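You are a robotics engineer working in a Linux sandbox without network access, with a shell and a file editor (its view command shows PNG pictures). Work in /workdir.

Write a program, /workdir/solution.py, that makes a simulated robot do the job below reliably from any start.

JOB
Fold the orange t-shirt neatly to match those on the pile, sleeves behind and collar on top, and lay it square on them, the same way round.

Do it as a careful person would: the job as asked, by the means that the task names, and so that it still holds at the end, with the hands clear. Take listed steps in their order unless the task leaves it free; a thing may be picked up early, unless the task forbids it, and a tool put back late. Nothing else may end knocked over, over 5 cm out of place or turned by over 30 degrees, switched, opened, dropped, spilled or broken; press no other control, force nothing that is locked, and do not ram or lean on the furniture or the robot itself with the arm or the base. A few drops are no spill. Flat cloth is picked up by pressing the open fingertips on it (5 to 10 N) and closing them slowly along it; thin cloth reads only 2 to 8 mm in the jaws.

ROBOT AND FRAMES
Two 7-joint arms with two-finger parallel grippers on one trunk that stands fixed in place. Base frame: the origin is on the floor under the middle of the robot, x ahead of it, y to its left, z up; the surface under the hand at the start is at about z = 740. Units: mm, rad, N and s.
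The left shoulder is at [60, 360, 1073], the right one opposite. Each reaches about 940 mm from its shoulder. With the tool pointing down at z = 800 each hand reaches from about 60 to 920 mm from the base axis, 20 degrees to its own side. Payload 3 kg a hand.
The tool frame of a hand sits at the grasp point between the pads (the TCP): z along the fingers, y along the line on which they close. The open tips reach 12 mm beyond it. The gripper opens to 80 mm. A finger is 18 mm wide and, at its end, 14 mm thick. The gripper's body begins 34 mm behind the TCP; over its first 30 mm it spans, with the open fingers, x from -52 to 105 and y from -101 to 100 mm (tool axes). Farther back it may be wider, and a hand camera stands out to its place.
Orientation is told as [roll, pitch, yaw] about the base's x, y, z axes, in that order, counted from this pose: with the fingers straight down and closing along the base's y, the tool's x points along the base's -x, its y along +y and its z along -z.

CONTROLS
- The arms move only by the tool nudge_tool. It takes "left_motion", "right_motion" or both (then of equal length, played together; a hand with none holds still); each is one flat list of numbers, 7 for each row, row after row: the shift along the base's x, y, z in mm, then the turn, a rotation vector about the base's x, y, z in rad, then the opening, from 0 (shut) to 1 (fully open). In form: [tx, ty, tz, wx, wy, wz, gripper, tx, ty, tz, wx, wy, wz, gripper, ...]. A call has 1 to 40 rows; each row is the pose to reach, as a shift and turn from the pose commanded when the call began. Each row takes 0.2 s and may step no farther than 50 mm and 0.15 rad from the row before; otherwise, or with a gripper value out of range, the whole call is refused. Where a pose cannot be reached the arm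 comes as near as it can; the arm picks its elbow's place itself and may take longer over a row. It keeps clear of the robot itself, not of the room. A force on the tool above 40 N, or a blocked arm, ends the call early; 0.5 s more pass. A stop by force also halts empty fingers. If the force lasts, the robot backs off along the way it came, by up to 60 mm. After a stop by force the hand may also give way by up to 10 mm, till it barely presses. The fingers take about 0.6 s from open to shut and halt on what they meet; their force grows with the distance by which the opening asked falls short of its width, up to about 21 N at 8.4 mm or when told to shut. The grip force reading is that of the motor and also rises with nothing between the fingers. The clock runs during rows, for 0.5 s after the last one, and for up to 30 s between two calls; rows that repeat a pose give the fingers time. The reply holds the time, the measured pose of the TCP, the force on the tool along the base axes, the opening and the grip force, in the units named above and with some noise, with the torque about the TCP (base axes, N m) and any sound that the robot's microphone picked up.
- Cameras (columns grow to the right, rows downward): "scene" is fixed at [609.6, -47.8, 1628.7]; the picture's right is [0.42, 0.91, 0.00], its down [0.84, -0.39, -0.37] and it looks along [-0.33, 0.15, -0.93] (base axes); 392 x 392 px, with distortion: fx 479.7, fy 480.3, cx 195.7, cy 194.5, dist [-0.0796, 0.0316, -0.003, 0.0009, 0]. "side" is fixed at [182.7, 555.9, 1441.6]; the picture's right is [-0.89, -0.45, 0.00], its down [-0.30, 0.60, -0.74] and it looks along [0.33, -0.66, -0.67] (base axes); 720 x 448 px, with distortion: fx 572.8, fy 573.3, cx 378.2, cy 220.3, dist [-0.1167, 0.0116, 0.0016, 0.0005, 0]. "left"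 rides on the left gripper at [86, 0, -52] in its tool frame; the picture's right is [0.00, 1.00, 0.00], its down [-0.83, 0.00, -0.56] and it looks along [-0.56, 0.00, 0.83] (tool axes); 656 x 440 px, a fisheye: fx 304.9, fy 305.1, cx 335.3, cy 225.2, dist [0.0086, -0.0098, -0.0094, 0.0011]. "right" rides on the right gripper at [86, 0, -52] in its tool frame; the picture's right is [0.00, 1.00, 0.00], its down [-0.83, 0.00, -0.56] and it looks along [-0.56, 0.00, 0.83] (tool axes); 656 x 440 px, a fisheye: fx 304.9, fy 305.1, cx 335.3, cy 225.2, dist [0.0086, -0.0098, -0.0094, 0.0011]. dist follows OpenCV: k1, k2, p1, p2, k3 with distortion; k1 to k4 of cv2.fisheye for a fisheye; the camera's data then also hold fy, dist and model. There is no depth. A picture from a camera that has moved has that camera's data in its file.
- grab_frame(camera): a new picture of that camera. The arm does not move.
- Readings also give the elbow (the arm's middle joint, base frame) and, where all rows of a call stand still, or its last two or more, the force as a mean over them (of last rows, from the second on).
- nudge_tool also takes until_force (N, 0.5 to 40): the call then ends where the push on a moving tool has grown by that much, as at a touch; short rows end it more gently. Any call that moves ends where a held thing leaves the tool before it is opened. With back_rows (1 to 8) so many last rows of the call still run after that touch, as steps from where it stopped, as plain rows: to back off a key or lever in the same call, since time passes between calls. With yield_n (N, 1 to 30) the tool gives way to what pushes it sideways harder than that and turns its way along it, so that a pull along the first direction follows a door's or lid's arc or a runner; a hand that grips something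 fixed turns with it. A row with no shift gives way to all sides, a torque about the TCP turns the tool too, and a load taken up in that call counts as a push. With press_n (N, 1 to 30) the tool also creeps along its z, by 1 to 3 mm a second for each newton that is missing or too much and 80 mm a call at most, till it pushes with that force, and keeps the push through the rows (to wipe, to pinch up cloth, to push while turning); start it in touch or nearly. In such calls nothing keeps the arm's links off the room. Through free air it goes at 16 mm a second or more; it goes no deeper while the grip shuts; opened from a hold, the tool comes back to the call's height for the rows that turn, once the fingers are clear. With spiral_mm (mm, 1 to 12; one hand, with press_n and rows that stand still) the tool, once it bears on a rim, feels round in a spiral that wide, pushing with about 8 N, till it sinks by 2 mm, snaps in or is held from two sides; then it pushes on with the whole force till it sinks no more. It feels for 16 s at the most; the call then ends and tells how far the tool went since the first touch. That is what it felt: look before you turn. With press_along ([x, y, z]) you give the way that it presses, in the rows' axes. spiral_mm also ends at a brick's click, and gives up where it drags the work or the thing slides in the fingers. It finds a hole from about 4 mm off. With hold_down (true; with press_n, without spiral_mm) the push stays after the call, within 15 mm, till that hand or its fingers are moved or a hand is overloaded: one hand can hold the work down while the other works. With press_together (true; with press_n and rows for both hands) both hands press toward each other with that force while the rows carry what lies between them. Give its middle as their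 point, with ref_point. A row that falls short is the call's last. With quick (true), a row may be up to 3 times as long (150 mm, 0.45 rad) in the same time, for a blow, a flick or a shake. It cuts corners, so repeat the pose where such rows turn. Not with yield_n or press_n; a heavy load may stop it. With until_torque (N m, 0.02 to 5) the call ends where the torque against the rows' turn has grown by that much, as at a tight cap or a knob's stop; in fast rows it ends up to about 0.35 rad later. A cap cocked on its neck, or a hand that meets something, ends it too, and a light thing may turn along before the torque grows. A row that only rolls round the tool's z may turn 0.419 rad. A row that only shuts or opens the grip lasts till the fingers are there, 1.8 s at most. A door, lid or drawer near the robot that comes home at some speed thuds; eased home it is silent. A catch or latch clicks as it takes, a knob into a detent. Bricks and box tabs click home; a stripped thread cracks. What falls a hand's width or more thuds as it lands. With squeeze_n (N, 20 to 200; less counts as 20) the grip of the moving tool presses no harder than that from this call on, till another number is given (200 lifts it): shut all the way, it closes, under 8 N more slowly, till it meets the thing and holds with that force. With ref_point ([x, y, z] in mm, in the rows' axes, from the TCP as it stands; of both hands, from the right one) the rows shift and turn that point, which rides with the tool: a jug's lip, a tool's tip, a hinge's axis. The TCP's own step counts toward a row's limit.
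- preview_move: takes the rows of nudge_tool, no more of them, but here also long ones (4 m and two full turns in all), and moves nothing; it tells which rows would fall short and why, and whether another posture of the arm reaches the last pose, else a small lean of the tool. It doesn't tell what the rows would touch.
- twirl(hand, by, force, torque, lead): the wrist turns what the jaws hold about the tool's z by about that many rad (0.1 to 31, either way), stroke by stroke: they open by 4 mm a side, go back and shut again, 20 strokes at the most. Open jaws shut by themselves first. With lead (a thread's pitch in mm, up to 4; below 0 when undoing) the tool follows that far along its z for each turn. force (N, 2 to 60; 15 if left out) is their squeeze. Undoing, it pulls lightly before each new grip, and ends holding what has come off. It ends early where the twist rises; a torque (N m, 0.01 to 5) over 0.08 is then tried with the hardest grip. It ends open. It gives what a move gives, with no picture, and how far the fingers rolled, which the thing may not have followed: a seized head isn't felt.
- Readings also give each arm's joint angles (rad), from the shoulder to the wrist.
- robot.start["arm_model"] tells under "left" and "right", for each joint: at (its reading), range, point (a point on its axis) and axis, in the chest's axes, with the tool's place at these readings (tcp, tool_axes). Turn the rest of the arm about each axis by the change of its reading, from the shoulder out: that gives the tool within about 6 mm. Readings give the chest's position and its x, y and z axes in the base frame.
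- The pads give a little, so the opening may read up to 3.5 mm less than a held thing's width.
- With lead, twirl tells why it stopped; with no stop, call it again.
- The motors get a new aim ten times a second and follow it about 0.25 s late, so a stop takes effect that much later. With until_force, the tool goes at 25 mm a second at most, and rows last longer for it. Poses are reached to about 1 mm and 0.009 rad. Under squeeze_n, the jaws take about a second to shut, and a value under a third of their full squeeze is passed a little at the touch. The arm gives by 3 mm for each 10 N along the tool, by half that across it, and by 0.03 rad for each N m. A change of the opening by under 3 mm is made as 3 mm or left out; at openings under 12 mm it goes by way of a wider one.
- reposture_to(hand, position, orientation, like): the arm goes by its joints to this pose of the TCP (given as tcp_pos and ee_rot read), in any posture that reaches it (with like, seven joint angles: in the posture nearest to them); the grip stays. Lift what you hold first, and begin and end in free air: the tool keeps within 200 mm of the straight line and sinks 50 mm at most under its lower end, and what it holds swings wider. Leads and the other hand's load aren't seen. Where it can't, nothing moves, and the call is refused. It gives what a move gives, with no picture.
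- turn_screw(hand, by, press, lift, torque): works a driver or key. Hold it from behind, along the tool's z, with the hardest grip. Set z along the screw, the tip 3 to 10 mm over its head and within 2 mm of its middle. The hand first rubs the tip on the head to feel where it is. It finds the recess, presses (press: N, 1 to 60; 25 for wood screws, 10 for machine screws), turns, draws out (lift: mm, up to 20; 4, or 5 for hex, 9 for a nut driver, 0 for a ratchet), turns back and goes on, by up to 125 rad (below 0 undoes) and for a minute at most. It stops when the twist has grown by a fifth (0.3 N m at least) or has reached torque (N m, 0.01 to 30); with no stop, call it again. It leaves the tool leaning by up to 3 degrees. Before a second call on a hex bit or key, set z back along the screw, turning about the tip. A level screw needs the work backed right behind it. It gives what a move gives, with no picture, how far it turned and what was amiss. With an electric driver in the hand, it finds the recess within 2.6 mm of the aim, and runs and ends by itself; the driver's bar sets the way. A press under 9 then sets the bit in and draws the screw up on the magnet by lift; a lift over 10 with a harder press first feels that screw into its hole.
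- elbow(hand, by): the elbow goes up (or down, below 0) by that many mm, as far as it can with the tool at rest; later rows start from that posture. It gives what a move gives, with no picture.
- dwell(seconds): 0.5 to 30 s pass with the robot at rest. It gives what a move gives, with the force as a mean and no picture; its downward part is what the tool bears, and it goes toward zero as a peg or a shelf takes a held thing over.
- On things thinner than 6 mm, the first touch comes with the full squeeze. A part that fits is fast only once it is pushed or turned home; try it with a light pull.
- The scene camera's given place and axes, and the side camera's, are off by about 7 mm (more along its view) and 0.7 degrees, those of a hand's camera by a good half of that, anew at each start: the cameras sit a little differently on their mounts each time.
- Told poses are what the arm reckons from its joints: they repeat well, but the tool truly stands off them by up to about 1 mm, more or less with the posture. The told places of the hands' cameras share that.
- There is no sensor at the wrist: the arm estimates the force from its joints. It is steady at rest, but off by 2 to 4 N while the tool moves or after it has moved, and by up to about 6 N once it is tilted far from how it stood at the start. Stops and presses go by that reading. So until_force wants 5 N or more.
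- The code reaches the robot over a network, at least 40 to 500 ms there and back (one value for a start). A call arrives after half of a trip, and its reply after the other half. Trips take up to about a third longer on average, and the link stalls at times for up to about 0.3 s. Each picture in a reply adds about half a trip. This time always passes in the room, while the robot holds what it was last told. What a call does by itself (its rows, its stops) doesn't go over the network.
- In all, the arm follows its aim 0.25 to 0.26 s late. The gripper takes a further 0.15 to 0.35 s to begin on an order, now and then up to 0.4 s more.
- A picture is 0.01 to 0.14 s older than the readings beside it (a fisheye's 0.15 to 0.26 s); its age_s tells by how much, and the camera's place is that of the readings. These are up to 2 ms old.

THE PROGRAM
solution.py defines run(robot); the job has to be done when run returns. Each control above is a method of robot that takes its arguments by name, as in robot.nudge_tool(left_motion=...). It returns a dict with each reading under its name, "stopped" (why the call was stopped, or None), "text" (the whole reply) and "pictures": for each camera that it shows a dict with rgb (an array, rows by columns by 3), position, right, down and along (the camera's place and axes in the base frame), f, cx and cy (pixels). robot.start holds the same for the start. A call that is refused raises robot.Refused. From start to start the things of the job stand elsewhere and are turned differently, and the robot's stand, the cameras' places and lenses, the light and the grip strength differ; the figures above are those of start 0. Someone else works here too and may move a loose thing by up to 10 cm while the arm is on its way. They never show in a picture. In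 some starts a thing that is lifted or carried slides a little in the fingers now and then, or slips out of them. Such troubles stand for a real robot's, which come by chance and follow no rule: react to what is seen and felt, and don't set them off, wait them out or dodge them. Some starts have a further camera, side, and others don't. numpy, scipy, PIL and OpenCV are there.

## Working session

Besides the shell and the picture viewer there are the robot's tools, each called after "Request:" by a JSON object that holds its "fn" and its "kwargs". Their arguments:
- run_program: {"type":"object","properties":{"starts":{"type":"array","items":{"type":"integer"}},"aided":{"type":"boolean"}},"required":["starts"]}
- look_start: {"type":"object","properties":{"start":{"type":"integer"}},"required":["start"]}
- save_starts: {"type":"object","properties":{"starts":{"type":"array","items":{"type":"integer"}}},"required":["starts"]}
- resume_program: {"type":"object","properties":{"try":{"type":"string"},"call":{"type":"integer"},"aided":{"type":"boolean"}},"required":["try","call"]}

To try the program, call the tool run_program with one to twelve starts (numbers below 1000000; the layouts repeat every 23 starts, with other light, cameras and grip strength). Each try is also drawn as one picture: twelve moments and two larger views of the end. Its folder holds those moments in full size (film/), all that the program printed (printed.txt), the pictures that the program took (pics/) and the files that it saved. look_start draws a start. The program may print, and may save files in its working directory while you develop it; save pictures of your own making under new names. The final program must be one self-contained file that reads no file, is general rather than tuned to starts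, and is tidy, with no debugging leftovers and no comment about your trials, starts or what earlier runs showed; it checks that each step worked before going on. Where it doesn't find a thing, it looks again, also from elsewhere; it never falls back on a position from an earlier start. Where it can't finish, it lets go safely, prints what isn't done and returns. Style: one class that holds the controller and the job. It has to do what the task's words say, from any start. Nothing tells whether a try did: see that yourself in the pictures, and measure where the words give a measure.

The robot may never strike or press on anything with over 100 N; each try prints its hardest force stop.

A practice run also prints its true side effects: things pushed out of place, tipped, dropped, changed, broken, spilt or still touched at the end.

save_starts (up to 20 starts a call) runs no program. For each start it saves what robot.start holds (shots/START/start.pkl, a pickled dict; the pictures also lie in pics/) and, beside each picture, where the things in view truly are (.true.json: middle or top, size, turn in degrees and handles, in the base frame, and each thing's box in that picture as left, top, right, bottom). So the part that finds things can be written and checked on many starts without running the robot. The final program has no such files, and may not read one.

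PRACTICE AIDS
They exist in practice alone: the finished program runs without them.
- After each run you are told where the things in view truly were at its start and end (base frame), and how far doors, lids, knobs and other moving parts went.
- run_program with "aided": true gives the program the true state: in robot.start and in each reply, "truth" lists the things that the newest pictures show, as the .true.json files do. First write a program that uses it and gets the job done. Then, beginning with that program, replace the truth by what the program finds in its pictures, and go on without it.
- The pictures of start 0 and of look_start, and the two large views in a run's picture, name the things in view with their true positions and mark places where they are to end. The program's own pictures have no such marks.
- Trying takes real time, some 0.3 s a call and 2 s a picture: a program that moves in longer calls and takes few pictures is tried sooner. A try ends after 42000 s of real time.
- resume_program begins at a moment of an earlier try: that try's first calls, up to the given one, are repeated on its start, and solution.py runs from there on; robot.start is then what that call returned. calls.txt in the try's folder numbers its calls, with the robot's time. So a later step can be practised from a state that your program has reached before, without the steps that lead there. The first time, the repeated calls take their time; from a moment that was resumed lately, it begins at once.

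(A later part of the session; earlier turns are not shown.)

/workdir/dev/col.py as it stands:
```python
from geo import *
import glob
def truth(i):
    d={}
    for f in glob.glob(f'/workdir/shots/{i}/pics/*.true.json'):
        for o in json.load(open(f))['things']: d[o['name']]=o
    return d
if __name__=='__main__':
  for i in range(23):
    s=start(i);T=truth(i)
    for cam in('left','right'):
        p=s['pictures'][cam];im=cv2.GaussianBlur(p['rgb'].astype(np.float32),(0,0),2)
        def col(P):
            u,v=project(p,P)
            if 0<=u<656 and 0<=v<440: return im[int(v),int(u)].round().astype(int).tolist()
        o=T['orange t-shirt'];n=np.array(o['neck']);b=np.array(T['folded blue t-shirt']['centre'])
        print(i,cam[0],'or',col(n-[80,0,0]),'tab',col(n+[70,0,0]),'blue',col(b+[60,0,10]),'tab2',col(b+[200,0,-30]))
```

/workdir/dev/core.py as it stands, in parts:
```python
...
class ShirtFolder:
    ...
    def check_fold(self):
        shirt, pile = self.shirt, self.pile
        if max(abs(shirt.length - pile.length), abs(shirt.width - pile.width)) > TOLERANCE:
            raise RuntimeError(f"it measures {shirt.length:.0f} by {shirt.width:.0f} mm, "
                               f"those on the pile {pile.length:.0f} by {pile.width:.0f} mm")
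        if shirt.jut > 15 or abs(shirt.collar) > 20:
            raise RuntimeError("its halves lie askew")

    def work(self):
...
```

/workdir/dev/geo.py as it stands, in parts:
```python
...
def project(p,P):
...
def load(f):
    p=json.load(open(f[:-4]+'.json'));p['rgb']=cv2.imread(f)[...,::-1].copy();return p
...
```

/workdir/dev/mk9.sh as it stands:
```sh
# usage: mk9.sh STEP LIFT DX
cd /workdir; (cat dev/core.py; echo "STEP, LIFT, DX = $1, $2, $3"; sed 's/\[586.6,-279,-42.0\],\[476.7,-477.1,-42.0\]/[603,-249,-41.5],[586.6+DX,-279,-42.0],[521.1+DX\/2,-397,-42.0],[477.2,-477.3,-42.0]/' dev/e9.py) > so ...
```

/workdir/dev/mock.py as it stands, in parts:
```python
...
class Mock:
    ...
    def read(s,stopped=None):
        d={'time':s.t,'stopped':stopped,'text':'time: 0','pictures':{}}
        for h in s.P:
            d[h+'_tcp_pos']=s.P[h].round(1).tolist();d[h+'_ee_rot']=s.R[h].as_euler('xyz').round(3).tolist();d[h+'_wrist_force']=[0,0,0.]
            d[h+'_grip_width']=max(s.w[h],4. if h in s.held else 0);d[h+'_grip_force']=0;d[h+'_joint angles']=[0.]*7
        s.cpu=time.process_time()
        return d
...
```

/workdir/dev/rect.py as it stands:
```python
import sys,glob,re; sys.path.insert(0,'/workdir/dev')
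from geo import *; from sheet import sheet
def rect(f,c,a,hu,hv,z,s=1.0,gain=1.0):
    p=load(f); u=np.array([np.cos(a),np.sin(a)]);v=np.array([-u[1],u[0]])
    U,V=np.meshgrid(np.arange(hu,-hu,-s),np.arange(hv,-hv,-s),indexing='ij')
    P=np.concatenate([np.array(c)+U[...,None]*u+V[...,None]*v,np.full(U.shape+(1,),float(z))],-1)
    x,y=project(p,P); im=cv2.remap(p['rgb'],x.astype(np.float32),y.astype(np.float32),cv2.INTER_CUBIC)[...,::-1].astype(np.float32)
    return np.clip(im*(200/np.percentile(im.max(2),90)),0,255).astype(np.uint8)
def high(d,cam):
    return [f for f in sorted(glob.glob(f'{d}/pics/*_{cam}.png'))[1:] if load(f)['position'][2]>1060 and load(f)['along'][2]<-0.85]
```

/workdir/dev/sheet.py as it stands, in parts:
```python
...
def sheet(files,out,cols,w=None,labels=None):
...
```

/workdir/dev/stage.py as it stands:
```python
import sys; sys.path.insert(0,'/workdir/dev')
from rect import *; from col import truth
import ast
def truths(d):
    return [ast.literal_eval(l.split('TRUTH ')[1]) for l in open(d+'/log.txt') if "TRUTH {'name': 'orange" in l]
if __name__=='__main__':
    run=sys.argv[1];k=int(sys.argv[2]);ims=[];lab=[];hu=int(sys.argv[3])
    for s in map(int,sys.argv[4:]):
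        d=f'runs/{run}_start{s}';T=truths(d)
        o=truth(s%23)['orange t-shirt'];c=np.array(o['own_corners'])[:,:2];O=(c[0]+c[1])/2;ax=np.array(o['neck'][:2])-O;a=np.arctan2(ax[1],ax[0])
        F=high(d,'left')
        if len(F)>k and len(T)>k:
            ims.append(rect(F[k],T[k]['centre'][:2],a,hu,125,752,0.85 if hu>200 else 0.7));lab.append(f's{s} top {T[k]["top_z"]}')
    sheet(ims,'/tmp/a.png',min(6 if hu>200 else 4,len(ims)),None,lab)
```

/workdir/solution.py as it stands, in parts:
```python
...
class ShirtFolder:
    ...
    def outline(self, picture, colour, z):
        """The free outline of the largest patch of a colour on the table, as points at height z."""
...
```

Request:
{"fn": "run_program", "kwargs": {"starts": [393,396,397,398,399,402,403,405,407,410,412], "aided": false}}

```text
start 393: the program ran to its end; ended at 135 s after 74 calls; force stops 0; side effects: none; picture: runs/028_start393/film.png
truly, at the start (base frame, mm): orange t-shirt middle [537.0, 111.0, 742.0], its own corners (two of the hem, then the upper outer ends) [[314.0, -68.0, 742.0], [297.0, 265.0, 742.0], [639.0, 368.0, 743.0], [664.0, -135.0, 743.0]], the middle of its top edge [740.0, 121.0, 742.0], 100% lying open; folded blue t-shirt middle [422.0, -352.0, 771.0], turned -88.0 degrees; folded green t-shirt middle [432.0, -348.0, 750.0], turned -91.0 degrees
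truly, at the end (base frame, mm): orange t-shirt middle [409.0, -354.0, 793.0], its own corners (two of the hem, then the upper outer ends) [[490.0, -333.0, 791.0], [486.0, -394.0, 791.0], [444.0, -293.0, 797.0], [445.0, -406.0, 790.0]], the middle of its top edge [527.0, -344.0, 783.0], 28% lying open; folded blue t-shirt middle [422.0, -352.0, 771.0], turned -88.0 degrees; folded green t-shirt middle [432.0, -348.0, 750.0], turned -91.0 degrees
The shirt lies folded on the pile.

start 396: the program ran to its end; ended at 134 s after 69 calls; force stops 0; side effects: none; picture: runs/028_start396/film.png
truly, at the start (base frame, mm): orange t-shirt middle [548.0, 44.0, 742.0], its own corners (two of the hem, then the upper outer ends) [[365.0, -175.0, 742.0], [282.0, 147.0, 742.0], [596.0, 317.0, 743.0], [722.0, -172.0, 743.0]], the middle of its top edge [744.0, 94.0, 742.0], 100% lying open; folded blue t-shirt middle [556.0, -402.0, 771.0], turned -62.0 degrees; folded green t-shirt middle [563.0, -397.0, 750.0], turned -65.0 degrees
truly, at the end (base frame, mm): orange t-shirt middle [542.0, -404.0, 793.0], its own corners (two of the hem, then the upper outer ends) [[591.0, -348.0, 790.0], [623.0, -391.0, 790.0], [534.0, -328.0, 800.0], [600.0, -428.0, 791.0]], the middle of its top edge [649.0, -344.0, 783.0], 28% lying open; folded blue t-shirt middle [556.0, -402.0, 771.0], turned -62.0 degrees; folded green t-shirt middle [563.0, -397.0, 750.0], turned -65.0 degrees
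The shirt lies folded on the pile.

start 397: the program ran to its end; ended at 175 s after 73 calls; force stops 0; side effects: none; picture: runs/028_start397/film.png
truly, at the start (base frame, mm): orange t-shirt middle [549.0, 120.0, 742.0], its own corners (two of the hem, then the upper outer ends) [[316.0, -44.0, 742.0], [319.0, 289.0, 742.0], [666.0, 372.0, 743.0], [662.0, -133.0, 743.0]], the middle of its top edge [752.0, 118.0, 742.0], 100% lying open; folded blue t-shirt middle [399.0, -344.0, 771.0], turned -78.0 degrees; folded green t-shirt middle [410.0, -332.0, 750.0], turned -81.0 degrees
truly, at the end (base frame, mm): orange t-shirt middle [388.0, -354.0, 793.0], its own corners (two of the hem, then the upper outer ends) [[452.0, -319.0, 790.0], [463.0, -390.0, 790.0], [422.0, -288.0, 799.0], [424.0, -390.0, 790.0]], the middle of its top edge [510.0, -328.0, 783.0], 30% lying open; folded blue t-shirt middle [399.0, -344.0, 771.0], turned -78.0 degrees; folded green t-shirt middle [410.0, -332.0, 750.0], turned -81.0 degrees
The shirt lies folded on the pile.

start 398: the program ran to its end; ended at 145 s after 69 calls; force stops 0; side effects: none; picture: runs/028_start398/film.png
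truly, at the start (base frame, mm): orange t-shirt middle [574.0, 95.0, 742.0], its own corners (two of the hem, then the upper outer ends) [[335.0, -60.0, 742.0], [351.0, 272.0, 742.0], [701.0, 341.0, 743.0], [677.0, -163.0, 743.0]], the middle of its top edge [777.0, 85.0, 742.0], 100% lying open; folded blue t-shirt middle [525.0, -375.0, 771.0], turned -66.0 degrees; folded green t-shirt middle [533.0, -369.0, 750.0], turned -68.0 degrees
truly, at the end (base frame, mm): orange t-shirt middle [524.0, -379.0, 793.0], its own corners (two of the hem, then the upper outer ends) [[590.0, -317.0, 790.0], [614.0, -379.0, 793.0], [524.0, -308.0, 796.0], [587.0, -400.0, 792.0]], the middle of its top edge [624.0, -327.0, 783.0], 28% lying open; folded blue t-shirt middle [525.0, -375.0, 771.0], turned -66.0 degrees; folded green t-shirt middle [533.0, -369.0, 750.0], turned -68.0 degrees
The shirt lies folded on the pile.

start 399: the program ran to its end; ended at 139 s after 67 calls; force stops 0; side effects: none; picture: runs/028_start399/film.png
truly, at the start (base frame, mm): orange t-shirt middle [569.0, -68.0, 742.0], its own corners (two of the hem, then the upper outer ends) [[352.0, -253.0, 742.0], [325.0, 79.0, 742.0], [663.0, 192.0, 743.0], [704.0, -311.0, 743.0]], the middle of its top edge [771.0, -52.0, 742.0], 100% lying open; folded blue t-shirt middle [601.0, -464.0, 771.0], turned -65.0 degrees; folded green t-shirt middle [608.0, -458.0, 750.0], turned -68.0 degrees
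truly, at the end (base frame, mm): orange t-shirt middle [590.0, -470.0, 793.0], its own corners (two of the hem, then the upper outer ends) [[657.0, -407.0, 791.0], [679.0, -476.0, 791.0], [593.0, -402.0, 797.0], [634.0, -500.0, 790.0]], the middle of its top edge [694.0, -420.0, 783.0], 28% lying open; folded blue t-shirt middle [601.0, -464.0, 771.0], turned -65.0 degrees; folded green t-shirt middle [608.0, -458.0, 750.0], turned -68.0 degrees
The shirt lies folded on the pile.

start 402: the program ran to its end; ended at 140 s after 69 calls; force stops 0; side effects: none; picture: runs/028_start402/film.png
truly, at the start (base frame, mm): orange t-shirt middle [498.0, 36.0, 742.0], its own corners (two of the hem, then the upper outer ends) [[294.0, -164.0, 742.0], [244.0, 166.0, 742.0], [573.0, 303.0, 743.0], [650.0, -196.0, 743.0]], the middle of its top edge [698.0, 67.0, 742.0], 100% lying open; folded blue t-shirt middle [379.0, -379.0, 771.0], turned -89.0 degrees; folded green t-shirt middle [389.0, -375.0, 750.0], turned -91.0 degrees
truly, at the end (base frame, mm): orange t-shirt middle [370.0, -380.0, 793.0], its own corners (two of the hem, then the upper outer ends) [[444.0, -357.0, 790.0], [441.0, -428.0, 790.0], [404.0, -316.0, 797.0], [415.0, -433.0, 791.0]], the middle of its top edge [493.0, -380.0, 783.0], 29% lying open; folded blue t-shirt middle [379.0, -379.0, 771.0], turned -89.0 degrees; folded green t-shirt middle [389.0, -375.0, 750.0], turned -91.0 degrees
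The shirt lies folded on the pile.

start 403: the program ran to its end; ended at 135 s after 73 calls; force stops 0; side effects: none; picture: runs/028_start403/film.png
truly, at the start (base frame, mm): orange t-shirt middle [505.0, 12.0, 742.0], its own corners (two of the hem, then the upper outer ends) [[275.0, -157.0, 742.0], [272.0, 176.0, 742.0], [617.0, 266.0, 743.0], [623.0, -239.0, 743.0]], the middle of its top edge [708.0, 14.0, 742.0], 100% lying open; folded blue t-shirt middle [402.0, -403.0, 771.0], turned -119.0 degrees; folded green t-shirt middle [410.0, -399.0, 750.0], turned -121.0 degrees
truly, at the end (base frame, mm): orange t-shirt middle [387.0, -400.0, 793.0], its own corners (two of the hem, then the upper outer ends) [[470.0, -421.0, 791.0], [443.0, -468.0, 789.0], [455.0, -362.0, 799.0], [388.0, -463.0, 791.0]], the middle of its top edge [488.0, -464.0, 783.0], 28% lying open; folded blue t-shirt middle [401.0, -403.0, 771.0], turned -119.0 degrees; folded green t-shirt middle [410.0, -399.0, 750.0], turned -121.0 degrees
The shirt lies folded on the pile.

start 405: the program ran to its end; ended at 155 s after 74 calls; force stops 0; side effects: none; picture: runs/028_start405/film.png
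truly, at the start (base frame, mm): orange t-shirt middle [501.0, -34.0, 742.0], its own corners (two of the hem, then the upper outer ends) [[310.0, -246.0, 742.0], [240.0, 80.0, 742.0], [560.0, 236.0, 743.0], [666.0, -257.0, 743.0]], the middle of its top edge [699.0, 8.0, 742.0], 100% lying open; folded blue t-shirt middle [415.0, -462.0, 771.0], turned -85.0 degrees; folded green t-shirt middle [427.0, -455.0, 750.0], turned -87.0 degrees
truly, at the end (base frame, mm): orange t-shirt middle [401.0, -465.0, 793.0], its own corners (two of the hem, then the upper outer ends) [[477.0, -429.0, 790.0], [488.0, -499.0, 790.0], [422.0, -404.0, 797.0], [445.0, -509.0, 791.0]], the middle of its top edge [519.0, -455.0, 783.0], 29% lying open; folded blue t-shirt middle [415.0, -463.0, 771.0], turned -85.0 degrees; folded green t-shirt middle [427.0, -455.0, 750.0], turned -87.0 degrees
The shirt lies folded on the pile.

start 407: the program ran to its end; ended at 145 s after 70 calls; force stops 0; side effects: none; picture: runs/028_start407/film.png
truly, at the start (base frame, mm): orange t-shirt middle [490.0, 52.0, 742.0], its own corners (two of the hem, then the upper outer ends) [[274.0, -135.0, 742.0], [245.0, 197.0, 742.0], [582.0, 313.0, 743.0], [626.0, -190.0, 743.0]], the middle of its top edge [692.0, 69.0, 742.0], 100% lying open; folded blue t-shirt middle [397.0, -381.0, 771.0], turned -67.0 degrees; folded green t-shirt middle [404.0, -374.0, 750.0], turned -70.0 degrees
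truly, at the end (base frame, mm): orange t-shirt middle [390.0, -386.0, 793.0], its own corners (two of the hem, then the upper outer ends) [[455.0, -347.0, 790.0], [474.0, -408.0, 791.0], [401.0, -313.0, 797.0], [437.0, -423.0, 790.0]], the middle of its top edge [499.0, -338.0, 783.0], 29% lying open; folded blue t-shirt middle [397.0, -381.0, 771.0], turned -67.0 degrees; folded green t-shirt middle [404.0, -374.0, 750.0], turned -70.0 degrees
The shirt lies folded on the pile.

start 410: the program ran to its end; ended at 125 s after 67 calls; force stops 0; side effects: none; picture: runs/028_start410/film.png
truly, at the start (base frame, mm): orange t-shirt middle [503.0, 24.0, 742.0], its own corners (two of the hem, then the upper outer ends) [[291.0, -167.0, 742.0], [255.0, 164.0, 742.0], [590.0, 287.0, 743.0], [645.0, -215.0, 743.0]], the middle of its top edge [705.0, 46.0, 742.0], 100% lying open; folded blue t-shirt middle [529.0, -427.0, 771.0], turned -58.0 degrees; folded green t-shirt middle [534.0, -421.0, 750.0], turned -61.0 degrees
truly, at the end (base frame, mm): orange t-shirt middle [524.0, -431.0, 793.0], its own corners (two of the hem, then the upper outer ends) [[579.0, -359.0, 790.0], [614.0, -422.0, 790.0], [530.0, -365.0, 795.0], [577.0, -457.0, 791.0]], the middle of its top edge [626.0, -375.0, 783.0], 29% lying open; folded blue t-shirt middle [529.0, -427.0, 771.0], turned -58.0 degrees; folded green t-shirt middle [534.0, -421.0, 750.0], turned -61.0 degrees
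The shirt lies folded on the pile.

start 412: the program ran to its end; ended at 151 s after 71 calls; force stops 0; side effects: none; picture: runs/028_start412/film.png
truly, at the start (base frame, mm): orange t-shirt middle [525.0, 33.0, 742.0], its own corners (two of the hem, then the upper outer ends) [[295.0, -135.0, 742.0], [292.0, 197.0, 742.0], [638.0, 286.0, 743.0], [642.0, -218.0, 743.0]], the middle of its top edge [728.0, 35.0, 742.0], 100% lying open; folded blue t-shirt middle [426.0, -367.0, 771.0], turned -88.0 degrees; folded green t-shirt middle [436.0, -362.0, 750.0], turned -91.0 degrees
truly, at the end (base frame, mm): orange t-shirt middle [419.0, -373.0, 793.0], its own corners (two of the hem, then the upper outer ends) [[501.0, -340.0, 790.0], [502.0, -406.0, 791.0], [450.0, -316.0, 795.0], [461.0, -421.0, 791.0]], the middle of its top edge [534.0, -384.0, 783.0], 28% lying open; folded blue t-shirt middle [426.0, -367.0, 771.0], turned -88.0 degrees; folded green t-shirt middle [436.0, -362.0, 750.0], turned -91.0 degrees
The shirt lies folded on the pile.
```

```bash
cd /workdir; cat dev/final2.py; python3 dev/final2.py 028 393 396 397 398 399 402 403 405 407 410 412; python3 -c "
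from PIL import Image; print(Image.open('/tmp/a.png').size)"; ls runs/028_start397 runs/028_start397/film | head -40
```

```text
"""End pictures of unaided runs, rectified round the pile's place at the start."""
import sys; sys.path.insert(0,'/workdir/dev')
from rect import *; from col import truth
run=sys.argv[1];ims=[];lab=[]
for s in map(int,sys.argv[2:]):
    d=f'runs/{run}_start{s}';b=truth(s%23)['folded blue t-shirt'];a=np.radians(b['yaw']+90);c=np.array(b['centre'][:2])
    F=high(d,'right')
    im=rect(F[-1],c,a,150,130,795,0.8)
    px=lambda p:(int((130-p[1])/0.8),int((150-p[0])/0.8))
    cv2.rectangle(im,px([114.5,94.5]),px([-114.5,-94.5]),(255,255,0),1)
    ims.append(im);lab.append(f's{s} L{s%23}')
sheet(ims,'/tmp/a.png',4,None,lab)
(1300, 1125)
runs/028_start397:
calls.txt
film
film.png
pics
printed.txt
solution.py

runs/028_start397/film:
00_0s.png
01_12s.png
02_34s.png
03_50s.png
04_62s.png
05_84s.png
06_94s.png
07_111s.png
08_127s.png
09_144s.png
10_160s.png
11_175s.png
```

View /tmp/a.png

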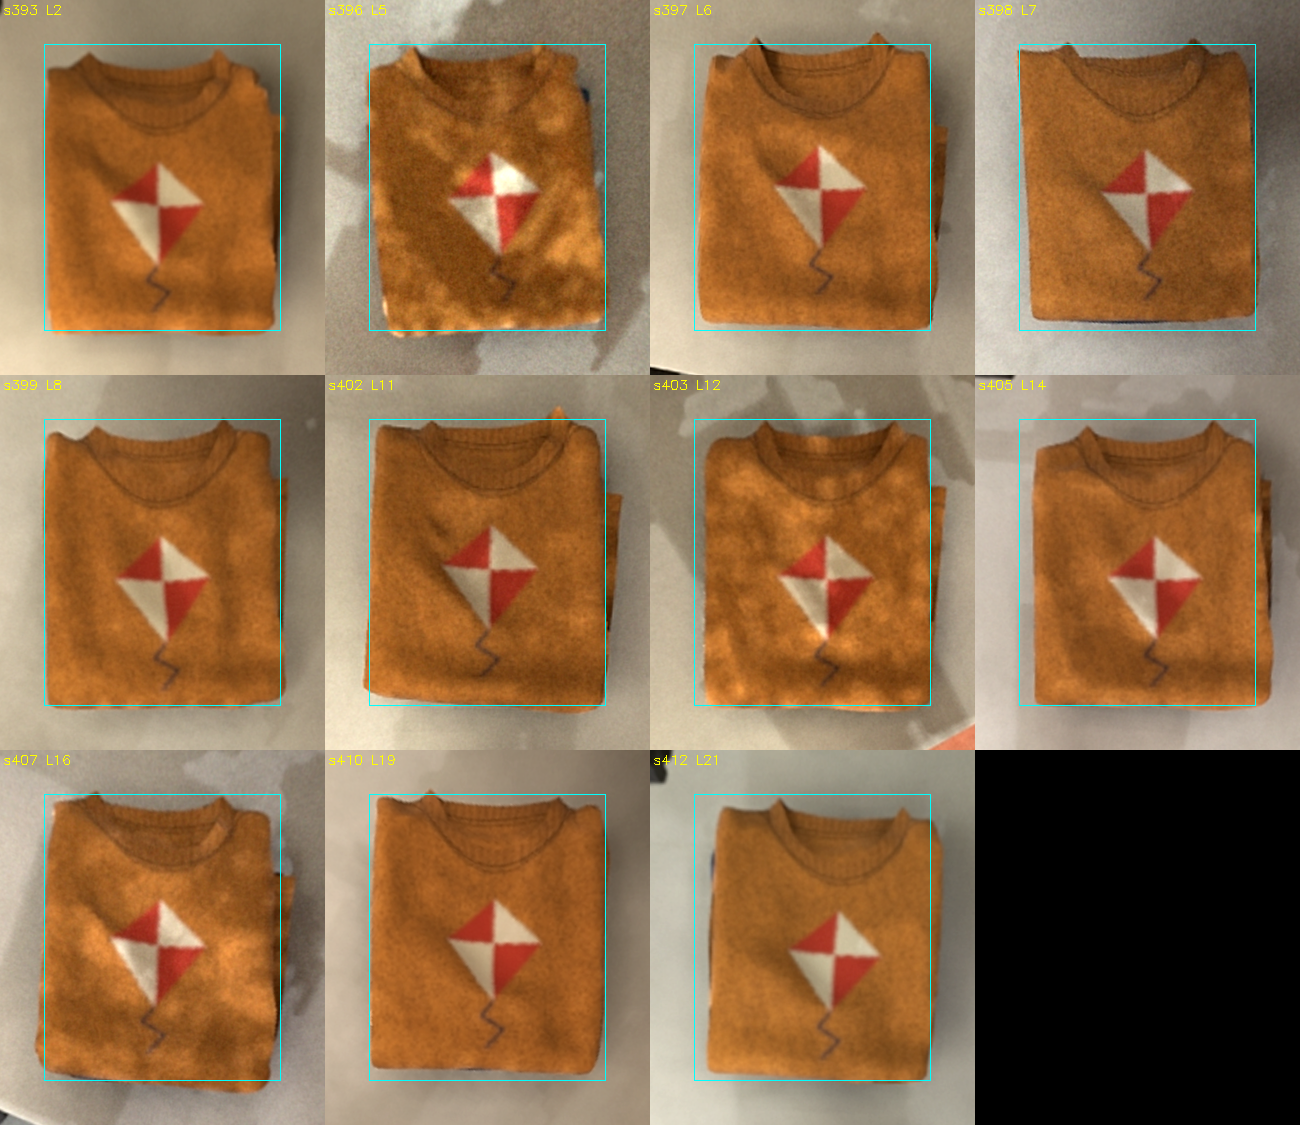

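```bash
cd /workdir; cat dev/shear.py; cat dev/rect.py; for s in 407 402; do echo; cat runs/028_start$s/calls.txt | cut -c1-150 | tail -32; ls runs/028_start$s/pics | grep png | tail -12; done
```

```text
import sys; sys.path.insert(0,'/workdir/dev')
from stage import *
def m(t):
    K=np.array(t['corners'])[:,:2];n=np.array(t['neck'][:2]);H=np.array(t['own_corners'])[:2,:2]
    K=K[np.argsort(-np.linalg.norm(K-n,axis=1))];f=K[:2].mean(0);e=K[0]-K[1];u=np.array([-e[1],e[0]])/np.linalg.norm(e);u*=np.sign(u@(n-f));A=np.array([u,[-u[1],u[0]]])
    return A@(n-f),A@(H.mean(0)-f),np.linalg.norm(e)
run=sys.argv[1]
for s in map(int,sys.argv[2:]):
    d=f'runs/{run}_start{s}';T=truths(d);a=m(T[3]);b=m(T[-1])
    L=open(d+'/log.txt').read().split('\n');i=[k for k,l in enumerate(L) if 'pinched' in l]
    print(s,'pre neck',a[0].round(),'hem',a[1].round(),'n-h',(a[0]-a[1]).round(),'| post neck',b[0].round(),'hem',b[1].round(),'n-h',(b[0]-b[1]).round(),'| shear',(b[0]-b[1]-a[0]+a[1]).round(), 'w',a[2].round(),b[2].round())
    print('     ',[l.strip()[6:-4] for l in L[i[2]-8:] if 'drift' in l])
import sys,glob,re; sys.path.insert(0,'/workdir/dev')
from geo import *; from sheet import sheet
def rect(f,c,a,hu,hv,z,s=1.0,gain=1.0):
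    p=load(f); u=np.array([np.cos(a),np.sin(a)]);v=np.array([-u[1],u[0]])
    U,V=np.meshgrid(np.arange(hu,-hu,-s),np.arange(hv,-hv,-s),indexing='ij')
    P=np.concatenate([np.array(c)+U[...,None]*u+V[...,None]*v,np.full(U.shape+(1,),float(z))],-1)
    x,y=project(p,P); im=cv2.remap(p['rgb'],x.astype(np.float32),y.astype(np.float32),cv2.INTER_CUBIC)[...,::-1].astype(np.float32)
    return np.clip(im*(200/np.percentile(im.max(2),90)),0,255).astype(np.uint8)
def high(d,cam):
    return [f for f in sorted(glob.glob(f'{d}/pics/*_{cam}.png'))[1:] if load(f)['position'][2]>1060 and load(f)['along'][2]<-0.85]

39 75.9 s preview_move
40 77.2 s nudge_tool
41 83.6 s nudge_tool
42 85.8 s nudge_tool
43 86.0 s preview_move
44 88.5 s nudge_tool
45 92.8 s nudge_tool
46 93.0 s grab_frame
47 93.5 s grab_frame
48 96.0 s nudge_tool
49 97.4 s nudge_tool
50 100.1 s nudge_tool
51 100.3 s preview_move
52 105.6 s nudge_tool
53 108.2 s reposture_to
54 108.4 s grab_frame
55 111.3 s nudge_tool
56 111.5 s grab_frame
57 115.9 s nudge_tool
58 116.1 s grab_frame
59 117.5 s nudge_tool
60 124.1 s nudge_tool
61 125.8 s nudge_tool
62 127.0 s nudge_tool
63 133.4 s nudge_tool
64 133.7 s grab_frame
65 137.9 s nudge_tool
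66 140.1 s nudge_tool
67 142.0 s nudge_tool
68 144.1 s nudge_tool
69 144.3 s grab_frame
70 144.8 s grab_frame
026_right.png
043_left.png
047_left.png
049_right.png
059_left.png
060_right.png
069_left.png
072_right.png
074_right.png
083_right.png
089_right.png
090_right.png

38 74.5 s grab_frame
39 74.8 s preview_move
40 76.0 s nudge_tool
41 82.3 s nudge_tool
42 84.4 s nudge_tool
43 84.6 s preview_move
44 86.9 s nudge_tool
45 90.7 s nudge_tool
46 90.9 s grab_frame
47 91.2 s grab_frame
48 93.6 s nudge_tool
49 94.9 s nudge_tool
50 96.7 s nudge_tool
51 96.9 s preview_move
52 101.5 s nudge_tool
53 101.7 s grab_frame
54 104.5 s nudge_tool
55 104.7 s grab_frame
56 109.1 s nudge_tool
57 109.2 s grab_frame
58 110.5 s nudge_tool
59 117.5 s nudge_tool
60 119.1 s nudge_tool
61 120.2 s nudge_tool
62 127.9 s nudge_tool
63 128.1 s grab_frame
64 133.7 s nudge_tool
65 135.9 s nudge_tool
66 137.2 s nudge_tool
67 139.8 s nudge_tool
68 140.0 s grab_frame
69 140.2 s grab_frame
030_right.png
043_left.png
046_left.png
048_right.png
058_left.png
059_right.png
066_left.png
069_right.png
071_right.png
080_right.png
086_right.png
087_right.png
```

```bash
cd /workdir; cat > dev/peek.py <<'E'
"""Bundle before and after the tow, rectified on its own outline."""
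import sys; sys.path.insert(0,'/workdir/dev')
from rect import *; from col import truth
ns={};exec(open('/workdir/solution.py').read(),ns)
def box(f,z,exp):
    p=load(f);p['opening']=80
    for k in('position','right','down','along'): p[k]=np.array(p[k])
    pts=ns['ShirtFolder'].outline(None,p,ns['orange'],z)
    return ns['find_box'](pts,exp)
if __name__=='__main__':
    ims=[];lab=[]
    for rs in sys.argv[1:]:
        run,s=rs.split(':');s=int(s)
        d=f'runs/{run}_start{s}';b=truth(s%23)['folded blue t-shirt'];a=np.radians(b['yaw']+90)
        for f,z,exp in((high(d,'left')[-1],756,np.pi),(high(d,'right')[-1],795,a)):
            B=box(f,z,exp)
            im=rect(f,B.middle,B.angle,140,130,z,0.8)
            ims.append(im);lab.append(f's{s} {B.length:.0f}x{B.width:.0f} j{B.jut:.0f} c{B.collar:.0f}')
    sheet(ims,'/tmp/a.png',4,None,lab)
E
python3 dev/peek.py 028:407 028:402 028:403 028:397 028:398 028:412
```

```text
(no output)
```

View /tmp/a.png

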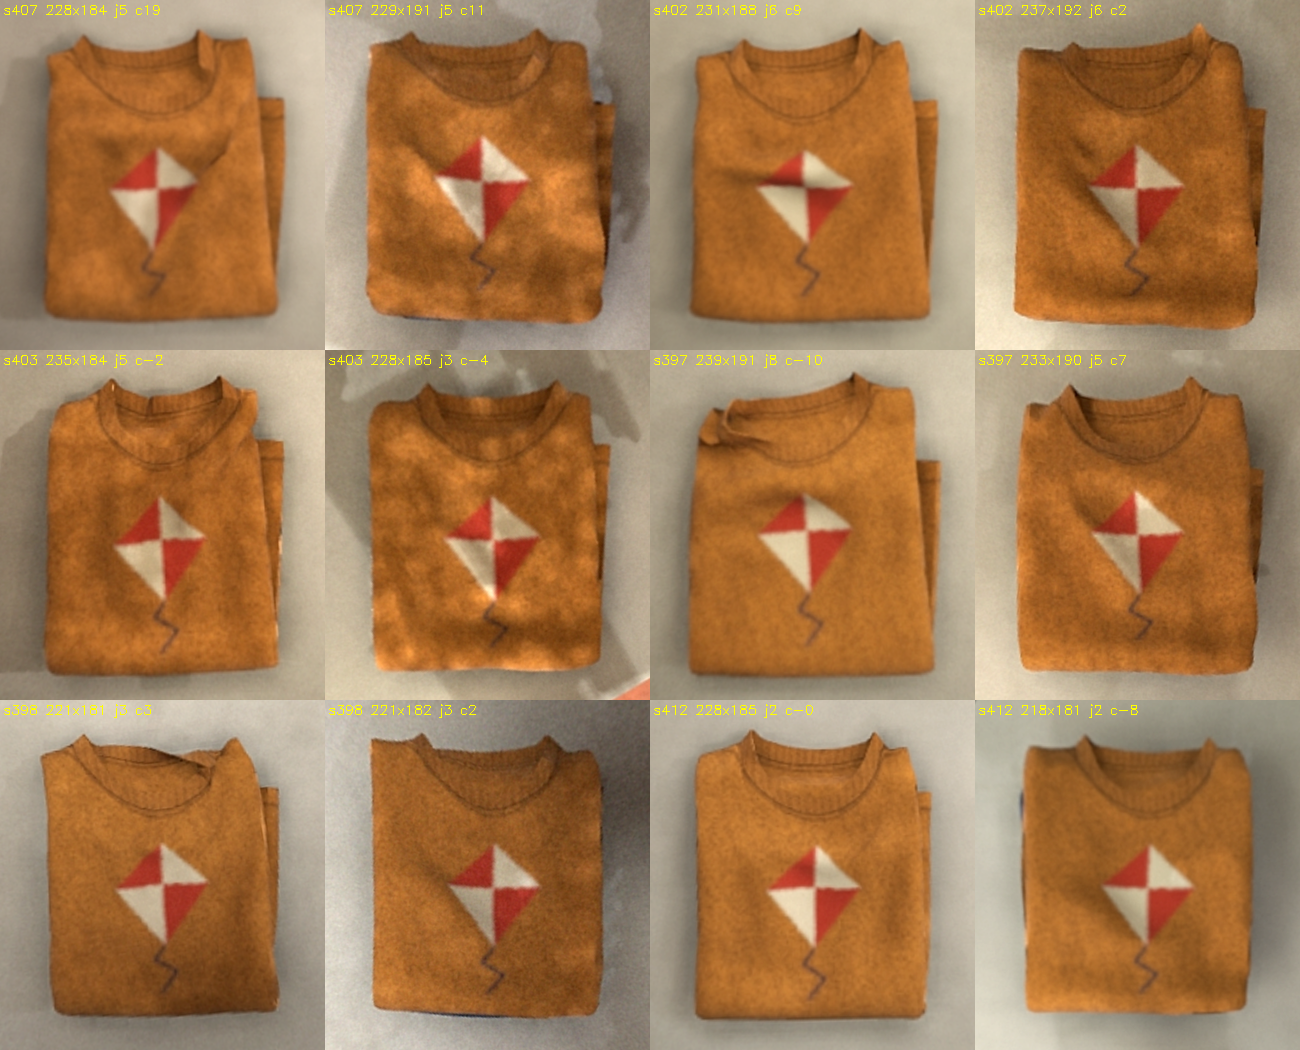

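```bash
cd /workdir; cat > dev/peek2.py <<'E'
import sys; sys.path.insert(0,'/workdir/dev')
from peek import *
def prof(f,z,exp):
    B=box(f,z,exp);s=0.5
    im=rect(f,B.middle,B.angle,140,130,z,s)[...,::-1].astype(np.float32)
    p=load(f);m=ns['orange'](p['rgb']).astype(np.float32)
    U,V=np.meshgrid(np.arange(140,-140,-s),np.arange(130,-130,-s),indexing='ij')
    P=np.concatenate([B.middle+U[...,None]*B.u+V[...,None]*B.v,np.full(U.shape+(1,),float(z))],-1)
    x,y=project(p,P);m=cv2.remap(m,x.astype(np.float32),y.astype(np.float32),cv2.INTER_LINEAR)>0.5
    m=cv2.morphologyEx(m.astype(np.uint8),cv2.MORPH_OPEN,np.ones((5,5),np.uint8))>0
    u=U[:,0]+B.length/2;out=[]
    for sd in(1,-1):
        w=np.where(m,sd*V,0).max(1)
        k=np.where((u>B.length-95)&(u<B.length-32))[0]
        out.append(max(w[k+8]-w[k-8]))
    return B,out
for run in sys.argv[1:]:
    R=[]
    for d in sorted(glob.glob(f'runs/{run}_start*')):
        s=int(d.split('start')[1]);b=truth(s%23)['folded blue t-shirt'];a=np.radians(b['yaw']+90)
        try:
            B0,p0=prof(high(d,'left')[-1],756,np.pi);B1,p1=prof(high(d,'right')[-1],795,a)
        except Exception as e: print(s,'err',e);continue
        print(run,s,'L%d'%(s%23),'pre L/R %4.1f %4.1f  collar %3.0f | post L/R %4.1f %4.1f collar %3.0f  size %.0fx%.0f'%(*p0,B0.collar,*p1,B1.collar,B1.length,B1.width));R.append([*p0,*p1])
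    print('mean',np.mean(R,0).round(1))
E
python3 dev/peek2.py 013 014 026 027 028; grep -n "grip.across" dev/core_r*.py | grep goal
```

```text
013 231 L1 pre L/R  2.0  8.0  collar   9 | post L/R  5.5  3.5 collar  -5  size 226x190
013 232 L2 pre L/R  1.0 16.5  collar  12 | post L/R  2.0  3.5 collar   2  size 225x180
013 233 L3 pre L/R  3.5 14.0  collar   2 | post L/R  3.0  9.0 collar  -3  size 232x190
013 234 L4 pre L/R  1.5 11.0  collar   1 | post L/R  9.0  1.0 collar -15  size 219x185
013 239 L9 pre L/R  1.0  9.0  collar   5 | post L/R 10.5  1.0 collar -12  size 214x187
013 240 L10 pre L/R  2.0  7.5  collar  -7 | post L/R  1.5  2.5 collar -12  size 220x181
013 243 L13 pre L/R  1.0 10.0  collar   4 | post L/R  9.5  0.5 collar -13  size 220x188
013 244 L14 pre L/R  2.0 17.5  collar   8 | post L/R  7.5  6.0 collar  -5  size 229x186
013 245 L15 pre L/R  3.0 13.0  collar   1 | post L/R  1.0 17.5 collar   6  size 230x195
013 248 L18 pre L/R  2.0 15.0  collar   0 | post L/R  2.0  9.5 collar   1  size 233x189
013 250 L20 pre L/R  1.0  7.5  collar  11 | post L/R  1.0  2.0 collar   6  size 224x185
013 252 L22 pre L/R  2.0 11.5  collar  11 | post L/R  3.5  2.5 collar  -4  size 228x185
mean [ 1.8 11.7  4.7  4.9]
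014 322 L0 pre L/R  2.5 19.0  collar   4 | post L/R  2.0 10.0 collar  -2  size 236x195
014 326 L4 pre L/R  2.0 11.5  collar   4 | post L/R  4.5  5.5 collar  -9  size 219x188
014 327 L5 pre L/R  1.5 20.0  collar   4 | post L/R  1.0 11.5 collar  -3  size 226x190
014 328 L6 pre L/R  2.0 18.5  collar  13 | post L/R  1.5 11.0 collar   5  size 237x190
014 329 L7 pre L/R  2.5 15.5  collar   8 | post L/R  8.0  4.5 collar  -4  size 217x182
014 330 L8 pre L/R  3.5 17.0  collar   1 | post L/R  1.5 11.0 collar  -4  size 232x193
014 331 L9 pre L/R  0.5  9.5  collar  10 | post L/R  5.0  2.5 collar -13  size 225x182
014 333 L11 pre L/R  1.5 13.5  collar   4 | post L/R  2.0  0.5 collar  -7  size 221x185
014 334 L12 pre L/R  1.5 20.0  collar   3 | post L/R  1.5 12.5 collar  -6  size 233x190
014 337 L15 pre L/R  1.0 20.0  collar   7 | post L/R  0.5 16.0 collar   9  size 219x189
014 338 L16 pre L/R  2.5 12.0  collar   4 | post L/R  1.5  3.5 collar  -4  size 220x189
014 339 L17 pre L/R  1.5 15.5  collar   2 | post L/R  2.0  8.0 collar  -4  size 225x188
mean [ 1.9 16.   2.6  8. ]
026 346 L1 pre L/R  5.0  9.5  collar   6 | post L/R  5.0  1.0 collar  -5  size 221x182
026 347 L2 pre L/R 14.5 21.5  collar  13 | post L/R  2.0  9.0 collar   3  size 227x190
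026 348 L3 pre L/R  3.5 20.0  collar   4 | post L/R  3.5 13.0 collar  -6  size 233x189
026 352 L7 pre L/R  3.0 10.5  collar   4 | post L/R  2.0  4.0 collar  -0  size 224x187
026 354 L9 pre L/R  1.5 10.5  collar  18 | post L/R  2.5  2.0 collar   7  size 229x181
026 357 L12 pre L/R  2.5 10.5  collar   3 | post L/R  2.0  3.5 collar  -8  size 232x185
026 358 L13 pre L/R  2.0 16.0  collar  -0 | post L/R  2.5  8.5 collar  -9  size 227x190
026 359 L14 pre L/R  2.5 13.0  collar  -3 | post L/R  1.0  7.5 collar  -3  size 228x189
026 360 L15 pre L/R  2.5  6.0  collar  -1 | post L/R  1.5  4.5 collar  -3  size 229x190
026 364 L19 pre L/R  1.5 15.0  collar   0 | post L/R  1.5  1.0 collar  -6  size 224x184
026 366 L21 pre L/R  3.0 11.0  collar   1 | post L/R  2.5  7.5 collar  -5  size 226x189
026 367 L22 pre L/R  3.0 11.0  collar  10 | post L/R  1.0  2.0 collar  -2  size 218x181
mean [ 3.7 12.9  2.2  5.3]
027 368 L0 pre L/R  1.0  9.5  collar  11 | post L/R  3.0  2.0 collar   1  size 224x190
027 369 L1 pre L/R  1.5 14.5  collar  12 | post L/R  1.0 11.5 collar  10  size 234x195
027 371 L3 pre L/R  1.5 17.0  collar  15 | post L/R  1.0  6.5 collar   6  size 224x181
027 372 L4 pre L/R  2.5  9.0  collar  -3 | post L/R  1.5  1.0 collar -15  size 221x191
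027 377 L9 pre L/R  2.5  9.0  collar  11 | post L/R  0.5  3.5 collar   1  size 230x186
027 378 L10 pre L/R  2.0 14.0  collar  -6 | post L/R  3.0  3.0 collar -11  size 228x187
027 381 L13 pre L/R  3.0 12.0  collar   5 | post L/R  1.0  3.0 collar  -5  size 222x187
027 383 L15 pre L/R  4.5 13.5  collar   8 | post L/R  1.5  6.5 collar  -2  size 216x186
027 385 L17 pre L/R  2.5  2.0  collar  -4 | post L/R 13.0  0.5 collar -16  size 224x199
027 386 L18 pre L/R  3.5 25.0  collar   8 | post L/R  1.5 15.5 collar   1  size 229x191
027 388 L20 pre L/R  3.0 15.5  collar   8 | post L/R  2.0  3.5 collar  -2  size 230x189
027 390 L22 pre L/R  2.5  5.5  collar   6 | post L/R  1.5  2.0 collar  -3  size 222x186
mean [ 2.5 12.2  2.5  4.9]
028 393 L2 pre L/R  0.5 15.0  collar  12 | post L/R  2.0 12.0 collar  10  size 224x186
028 396 L5 pre L/R  1.5 15.5  collar   1 | post L/R  1.5  6.0 collar  -4  size 228x177
028 397 L6 pre L/R  6.0 19.5  collar -10 | post L/R  2.0 11.0 collar   7  size 233x190
028 398 L7 pre L/R  1.0 15.5  collar   3 | post L/R  0.5  2.0 collar   2  size 221x182
028 399 L8 pre L/R  3.0 17.0  collar   3 | post L/R  1.5 14.5 collar   3  size 227x191
028 402 L11 pre L/R  2.0 21.5  collar   9 | post L/R  1.5 15.0 collar   2  size 237x192
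028 403 L12 pre L/R  4.0 25.0  collar  -2 | post L/R  1.5 14.0 collar  -4  size 228x185
028 405 L14 pre L/R  3.5 16.5  collar   6 | post L/R  1.5  8.5 collar   2  size 225x188
028 407 L16 pre L/R  1.0 22.5  collar  19 | post L/R  2.0 19.0 collar  11  size 229x191
028 410 L19 pre L/R  1.5 11.0  collar   3 | post L/R  1.0  2.5 collar  -1  size 218x185
028 412 L21 pre L/R  1.0 11.5  collar  -0 | post L/R  1.5  1.0 collar  -8  size 218x181
mean [ 2.3 17.3  1.5  9.6]
dev/core_r1.py:471:            grip.goal = strip.world([2 * crease - grip.bite - 14, grip.across])
dev/core_r2.py:511:            grip.goal = strip.world([2 * crease - grip.bite - grip.along - 14, grip.across])
dev/core_r2.py:530:            grip.goal = strip.world([2 * crease - (grip.along - grip.bite) + 14, grip.across]) + push
dev/core_r3.py:544:            grip.goal = strip.world([land, grip.across]) + push
dev/core_r4.py:682:            grip.goal = moved.world([self.LAND, grip.across])
dev/core_r5.py:709:            grip.goal = moved.world([-30, grip.across - 6])     # hides the hem; the tow shifts this half leftward
dev/core_r6.py:728:            grip.goal = moved.world([-30, grip.across - 6])     # hides the hem; the tow shifts this half leftward
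dev/core_r7.py:729:            grip.goal = moved.world([-30, grip.across - 8])     # hides the hem; the tow shifts this half leftward
dev/core_r8.py:736:            grip.goal = moved.world([-30, grip.across - 7])     # hides the hem; the tow shifts this half leftward
dev/core_r9.py:737:            grip.goal = moved.world([-30, grip.across - 7])     # hides the hem; the tow shifts this half leftward
```

```bash
cd /workdir; grep -n "widths = self.pile\|TAPER" dev/core_r*.py; cat > dev/strip.py <<'E'
import sys; sys.path.insert(0,'/workdir/dev')
from peek import *
def outl(f,z):
    p=load(f);p['opening']=80
    for k in('position','right','down','along'): p[k]=np.array(p[k])
    return ns['ShirtFolder'].outline(None,p,ns['orange'],z)
def w(B,us):
    u,v=B.local(B.outline).T
    return [v[abs(u-x)<5].max()-v[abs(u-x)<5].min() for x in us]
def step(B):
    u,v=B.local(B.outline).T
    return [(s*v[u>B.length-90]).max()-(s*v[u>B.length-32]).max() for s in(1,-1)]
if __name__=='__main__':
  for run in sys.argv[1:]:
    R=[]
    for d in sorted(glob.glob(f'runs/{run}_start*')):
        s=int(d.split('start')[1]);b=truth(s%23)['folded blue t-shirt'];a=np.radians(b['yaw']+90)
        F=high(d,'left');S=None
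        for f in F:
            P=outl(f,746);q=ns['fit_box'](P,0.) if P is not None else None
            if q and q.width<240 and q.length>400:S=q
        B0=box(F[-1],756,np.pi);B1=box(high(d,'right')[-1],795,a)
        r=[*w(S,[12,110,215,320,395]),*w(B0,[15,B0.length-28]),*w(B1,[15,B1.length-28]),*step(B0),*step(B1)]
        print(run,s,'strip %3.0f %3.0f %3.0f %3.0f %3.0f | pre fold/top %3.0f %3.0f | post %3.0f %3.0f | step pre %3.0f %3.0f post %3.0f %3.0f'%tuple(r));R.append(r)
    print('mean',np.mean(R,0).round(1));print('sd  ',np.std(R,0).round(1))
E
python3 dev/strip.py 027 028
```

```text
dev/core_r8.py:692:        widths = self.pile.width + np.array([-4, 9])        # narrower at the hem, which is to lie hidden
dev/core_r9.py:693:        widths = self.pile.width + np.array([-4, 9])        # narrower at the hem, which is to lie hidden
027 368 strip 177 179 182 182 180 | pre fold/top 187 174 | post 185 189 | step pre   0  11 post   2   3
027 369 strip 175 179 181 179 177 | pre fold/top 183 167 | post 193 187 | step pre   2  15 post   1  13
027 371 strip 178 180 179 176 174 | pre fold/top 182 164 | post 181 177 | step pre   1  18 post   0   7
027 372 strip 179 182 185 186 183 | pre fold/top 188 172 | post 185 192 | step pre   6  13 post   3   1
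027 377 strip 176 183 184 183 181 | pre fold/top 188 174 | post 182 183 | step pre   4  12 post   1   5
027 378 strip 177 179 178 179 173 | pre fold/top 183 167 | post 185 180 | step pre   4  14 post   4   4
027 381 strip 179 183 185 186 180 | pre fold/top 187 189 | post 182 192 | step pre   4   7 post   0   1
027 383 strip 179 183 184 184 185 | pre fold/top 191 175 | post 180 181 | step pre   6  16 post   3   7
027 385 strip 176 184 184 182 178 | pre fold/top 189 172 | post 192 191 | step pre   8   4 post  14   0
027 386 strip 182 184 184 181 175 | pre fold/top 192 158 | post 189 172 | step pre   6  33 post   5  19
027 388 strip 186 189 187 185 181 | pre fold/top 192 174 | post 190 181 | step pre   5  20 post   3   6
027 390 strip 177 184 184 183 183 | pre fold/top 189 177 | post 180 185 | step pre   4   9 post   2   3
mean [178.4 182.5 183.1 182.2 179.1 187.5 171.9 185.3 184.1   4.1  14.4   3.2
   5.8]
sd   [2.9 2.7 2.6 2.9 3.7 3.2 7.3 4.3 6.  2.2 7.2 3.6 5. ]
028 393 strip 175 179 180 181 177 | pre fold/top 183 165 | post 180 175 | step pre   0  18 post   2  15
028 396 strip 180 180 180 178 171 | pre fold/top 184 163 | post 179 168 | step pre   4  16 post   4   8
028 397 strip 180 187 186 184 180 | pre fold/top 195 165 | post 186 176 | step pre  11  20 post   5  16
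028 398 strip 174 178 180 180 179 | pre fold/top 180 169 | post 181 183 | step pre   0  19 post   0   2
028 399 strip 175 179 178 177 173 | pre fold/top 182 160 | post 190 178 | step pre   4  18 post   3  14
028 402 strip 180 186 185 182 180 | pre fold/top 191 169 | post 192 178 | step pre   2  24 post   2  18
028 403 strip 179 182 184 182 177 | pre fold/top 186 161 | post 181 177 | step pre   7  21 post   1  15
028 405 strip 180 184 183 181 175 | pre fold/top 193 168 | post 188 177 | step pre   7  16 post   3  10
028 407 strip 178 183 182 178 175 | pre fold/top 186 165 | post 186 173 | step pre   0  24 post   3  22
028 410 strip 181 182 186 184 181 | pre fold/top 187 175 | post 182 183 | step pre   5  14 post   2   3
028 412 strip 175 184 183 182 178 | pre fold/top 183 174 | post 176 180 | step pre   1  15 post   1   2
mean [177.8 182.2 182.4 180.7 176.8 186.4 166.5 183.6 177.1   3.8  18.6   2.3
  11.5]
sd   [2.5 3.  2.5 2.4 2.9 4.5 4.6 4.9 4.1 3.4 3.3 1.3 6.4]
```

```bash
cd /workdir; python3 - <<'E'
s=open('dev/core_r9.py').read()
def rep(a,b):
    global s
    assert s.count(a)==1,a
    s=s.replace(a,b)
rep("np.array([-4, 9])        # narrower","np.array([-14, 23])      # narrower")
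rep("grip.across - 7]","grip.across - 5]")
rep('''        if shirt.jut > 15 or abs(shirt.collar) > 20:
            raise RuntimeError("its halves lie askew")
''','''        u, v = shirt.local(shirt.outline - shirt.length * shirt.u).T
        hem = max((side * v[u > -85]).max() - (side * v[u > -36]).max() for side in (1, -1))     # beside the shoulder
        if max(shirt.jut, hem) > 15 or abs(shirt.collar) > 20:
            raise RuntimeError("its halves lie askew")
''')
for f in('dev/core_r10.py','dev/core.py','solution.py'): open(f,'w').write(s)
print(max(map(len,s.split('\n'))))
E
cat > /tmp/c.py <<'E'
import sys; sys.path.insert(0,'/workdir/dev')
from peek import *
from types import SimpleNamespace as N
for d in sorted(glob.glob('runs/02[78]_start*')):
    s=int(d.split('start')[1]);b=truth(s%23)['folded blue t-shirt'];a=np.radians(b['yaw']+90)
    B=box(high(d,'right')[-1],795,a)
    try: ns['ShirtFolder'].check_fold(N(shirt=B,pile=N(length=229,width=189)));print(s,'ok',end='; ')
    except RuntimeError as e: print(s,e,end='; ')
E
python3 /tmp/c.py; cd /tmp; python3 /workdir/dev/mock.py 2 3 6
```

```text
120
368 ok; 369 ok; 371 ok; 372 ok; 377 ok; 378 ok; 381 ok; 383 ok; 385 ok; 386 its halves lie askew; 388 ok; 390 ok; 393 ok; 396 ok; 397 ok; 398 ok; 399 ok; 402 its halves lie askew; 403 ok; 405 ok; 407 its halves lie askew; 410 ok; 412 ok; Not done: the shirt is not folded, nor laid on the pile: the shirt lies in no shape that can be folded further.
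== start 2 time 87.5 cpu 2.3 calls 66 197
Not done: the shirt is not folded, nor laid on the pile: the shirt lies in no shape that can be folded further.
== start 3 time 86.8 cpu 1.8 calls 66 200
Not done: the shirt is not folded, nor laid on the pile: the shirt lies in no shape that can be folded further.
== start 6 time 87.6 cpu 1.5 calls 68 200
```

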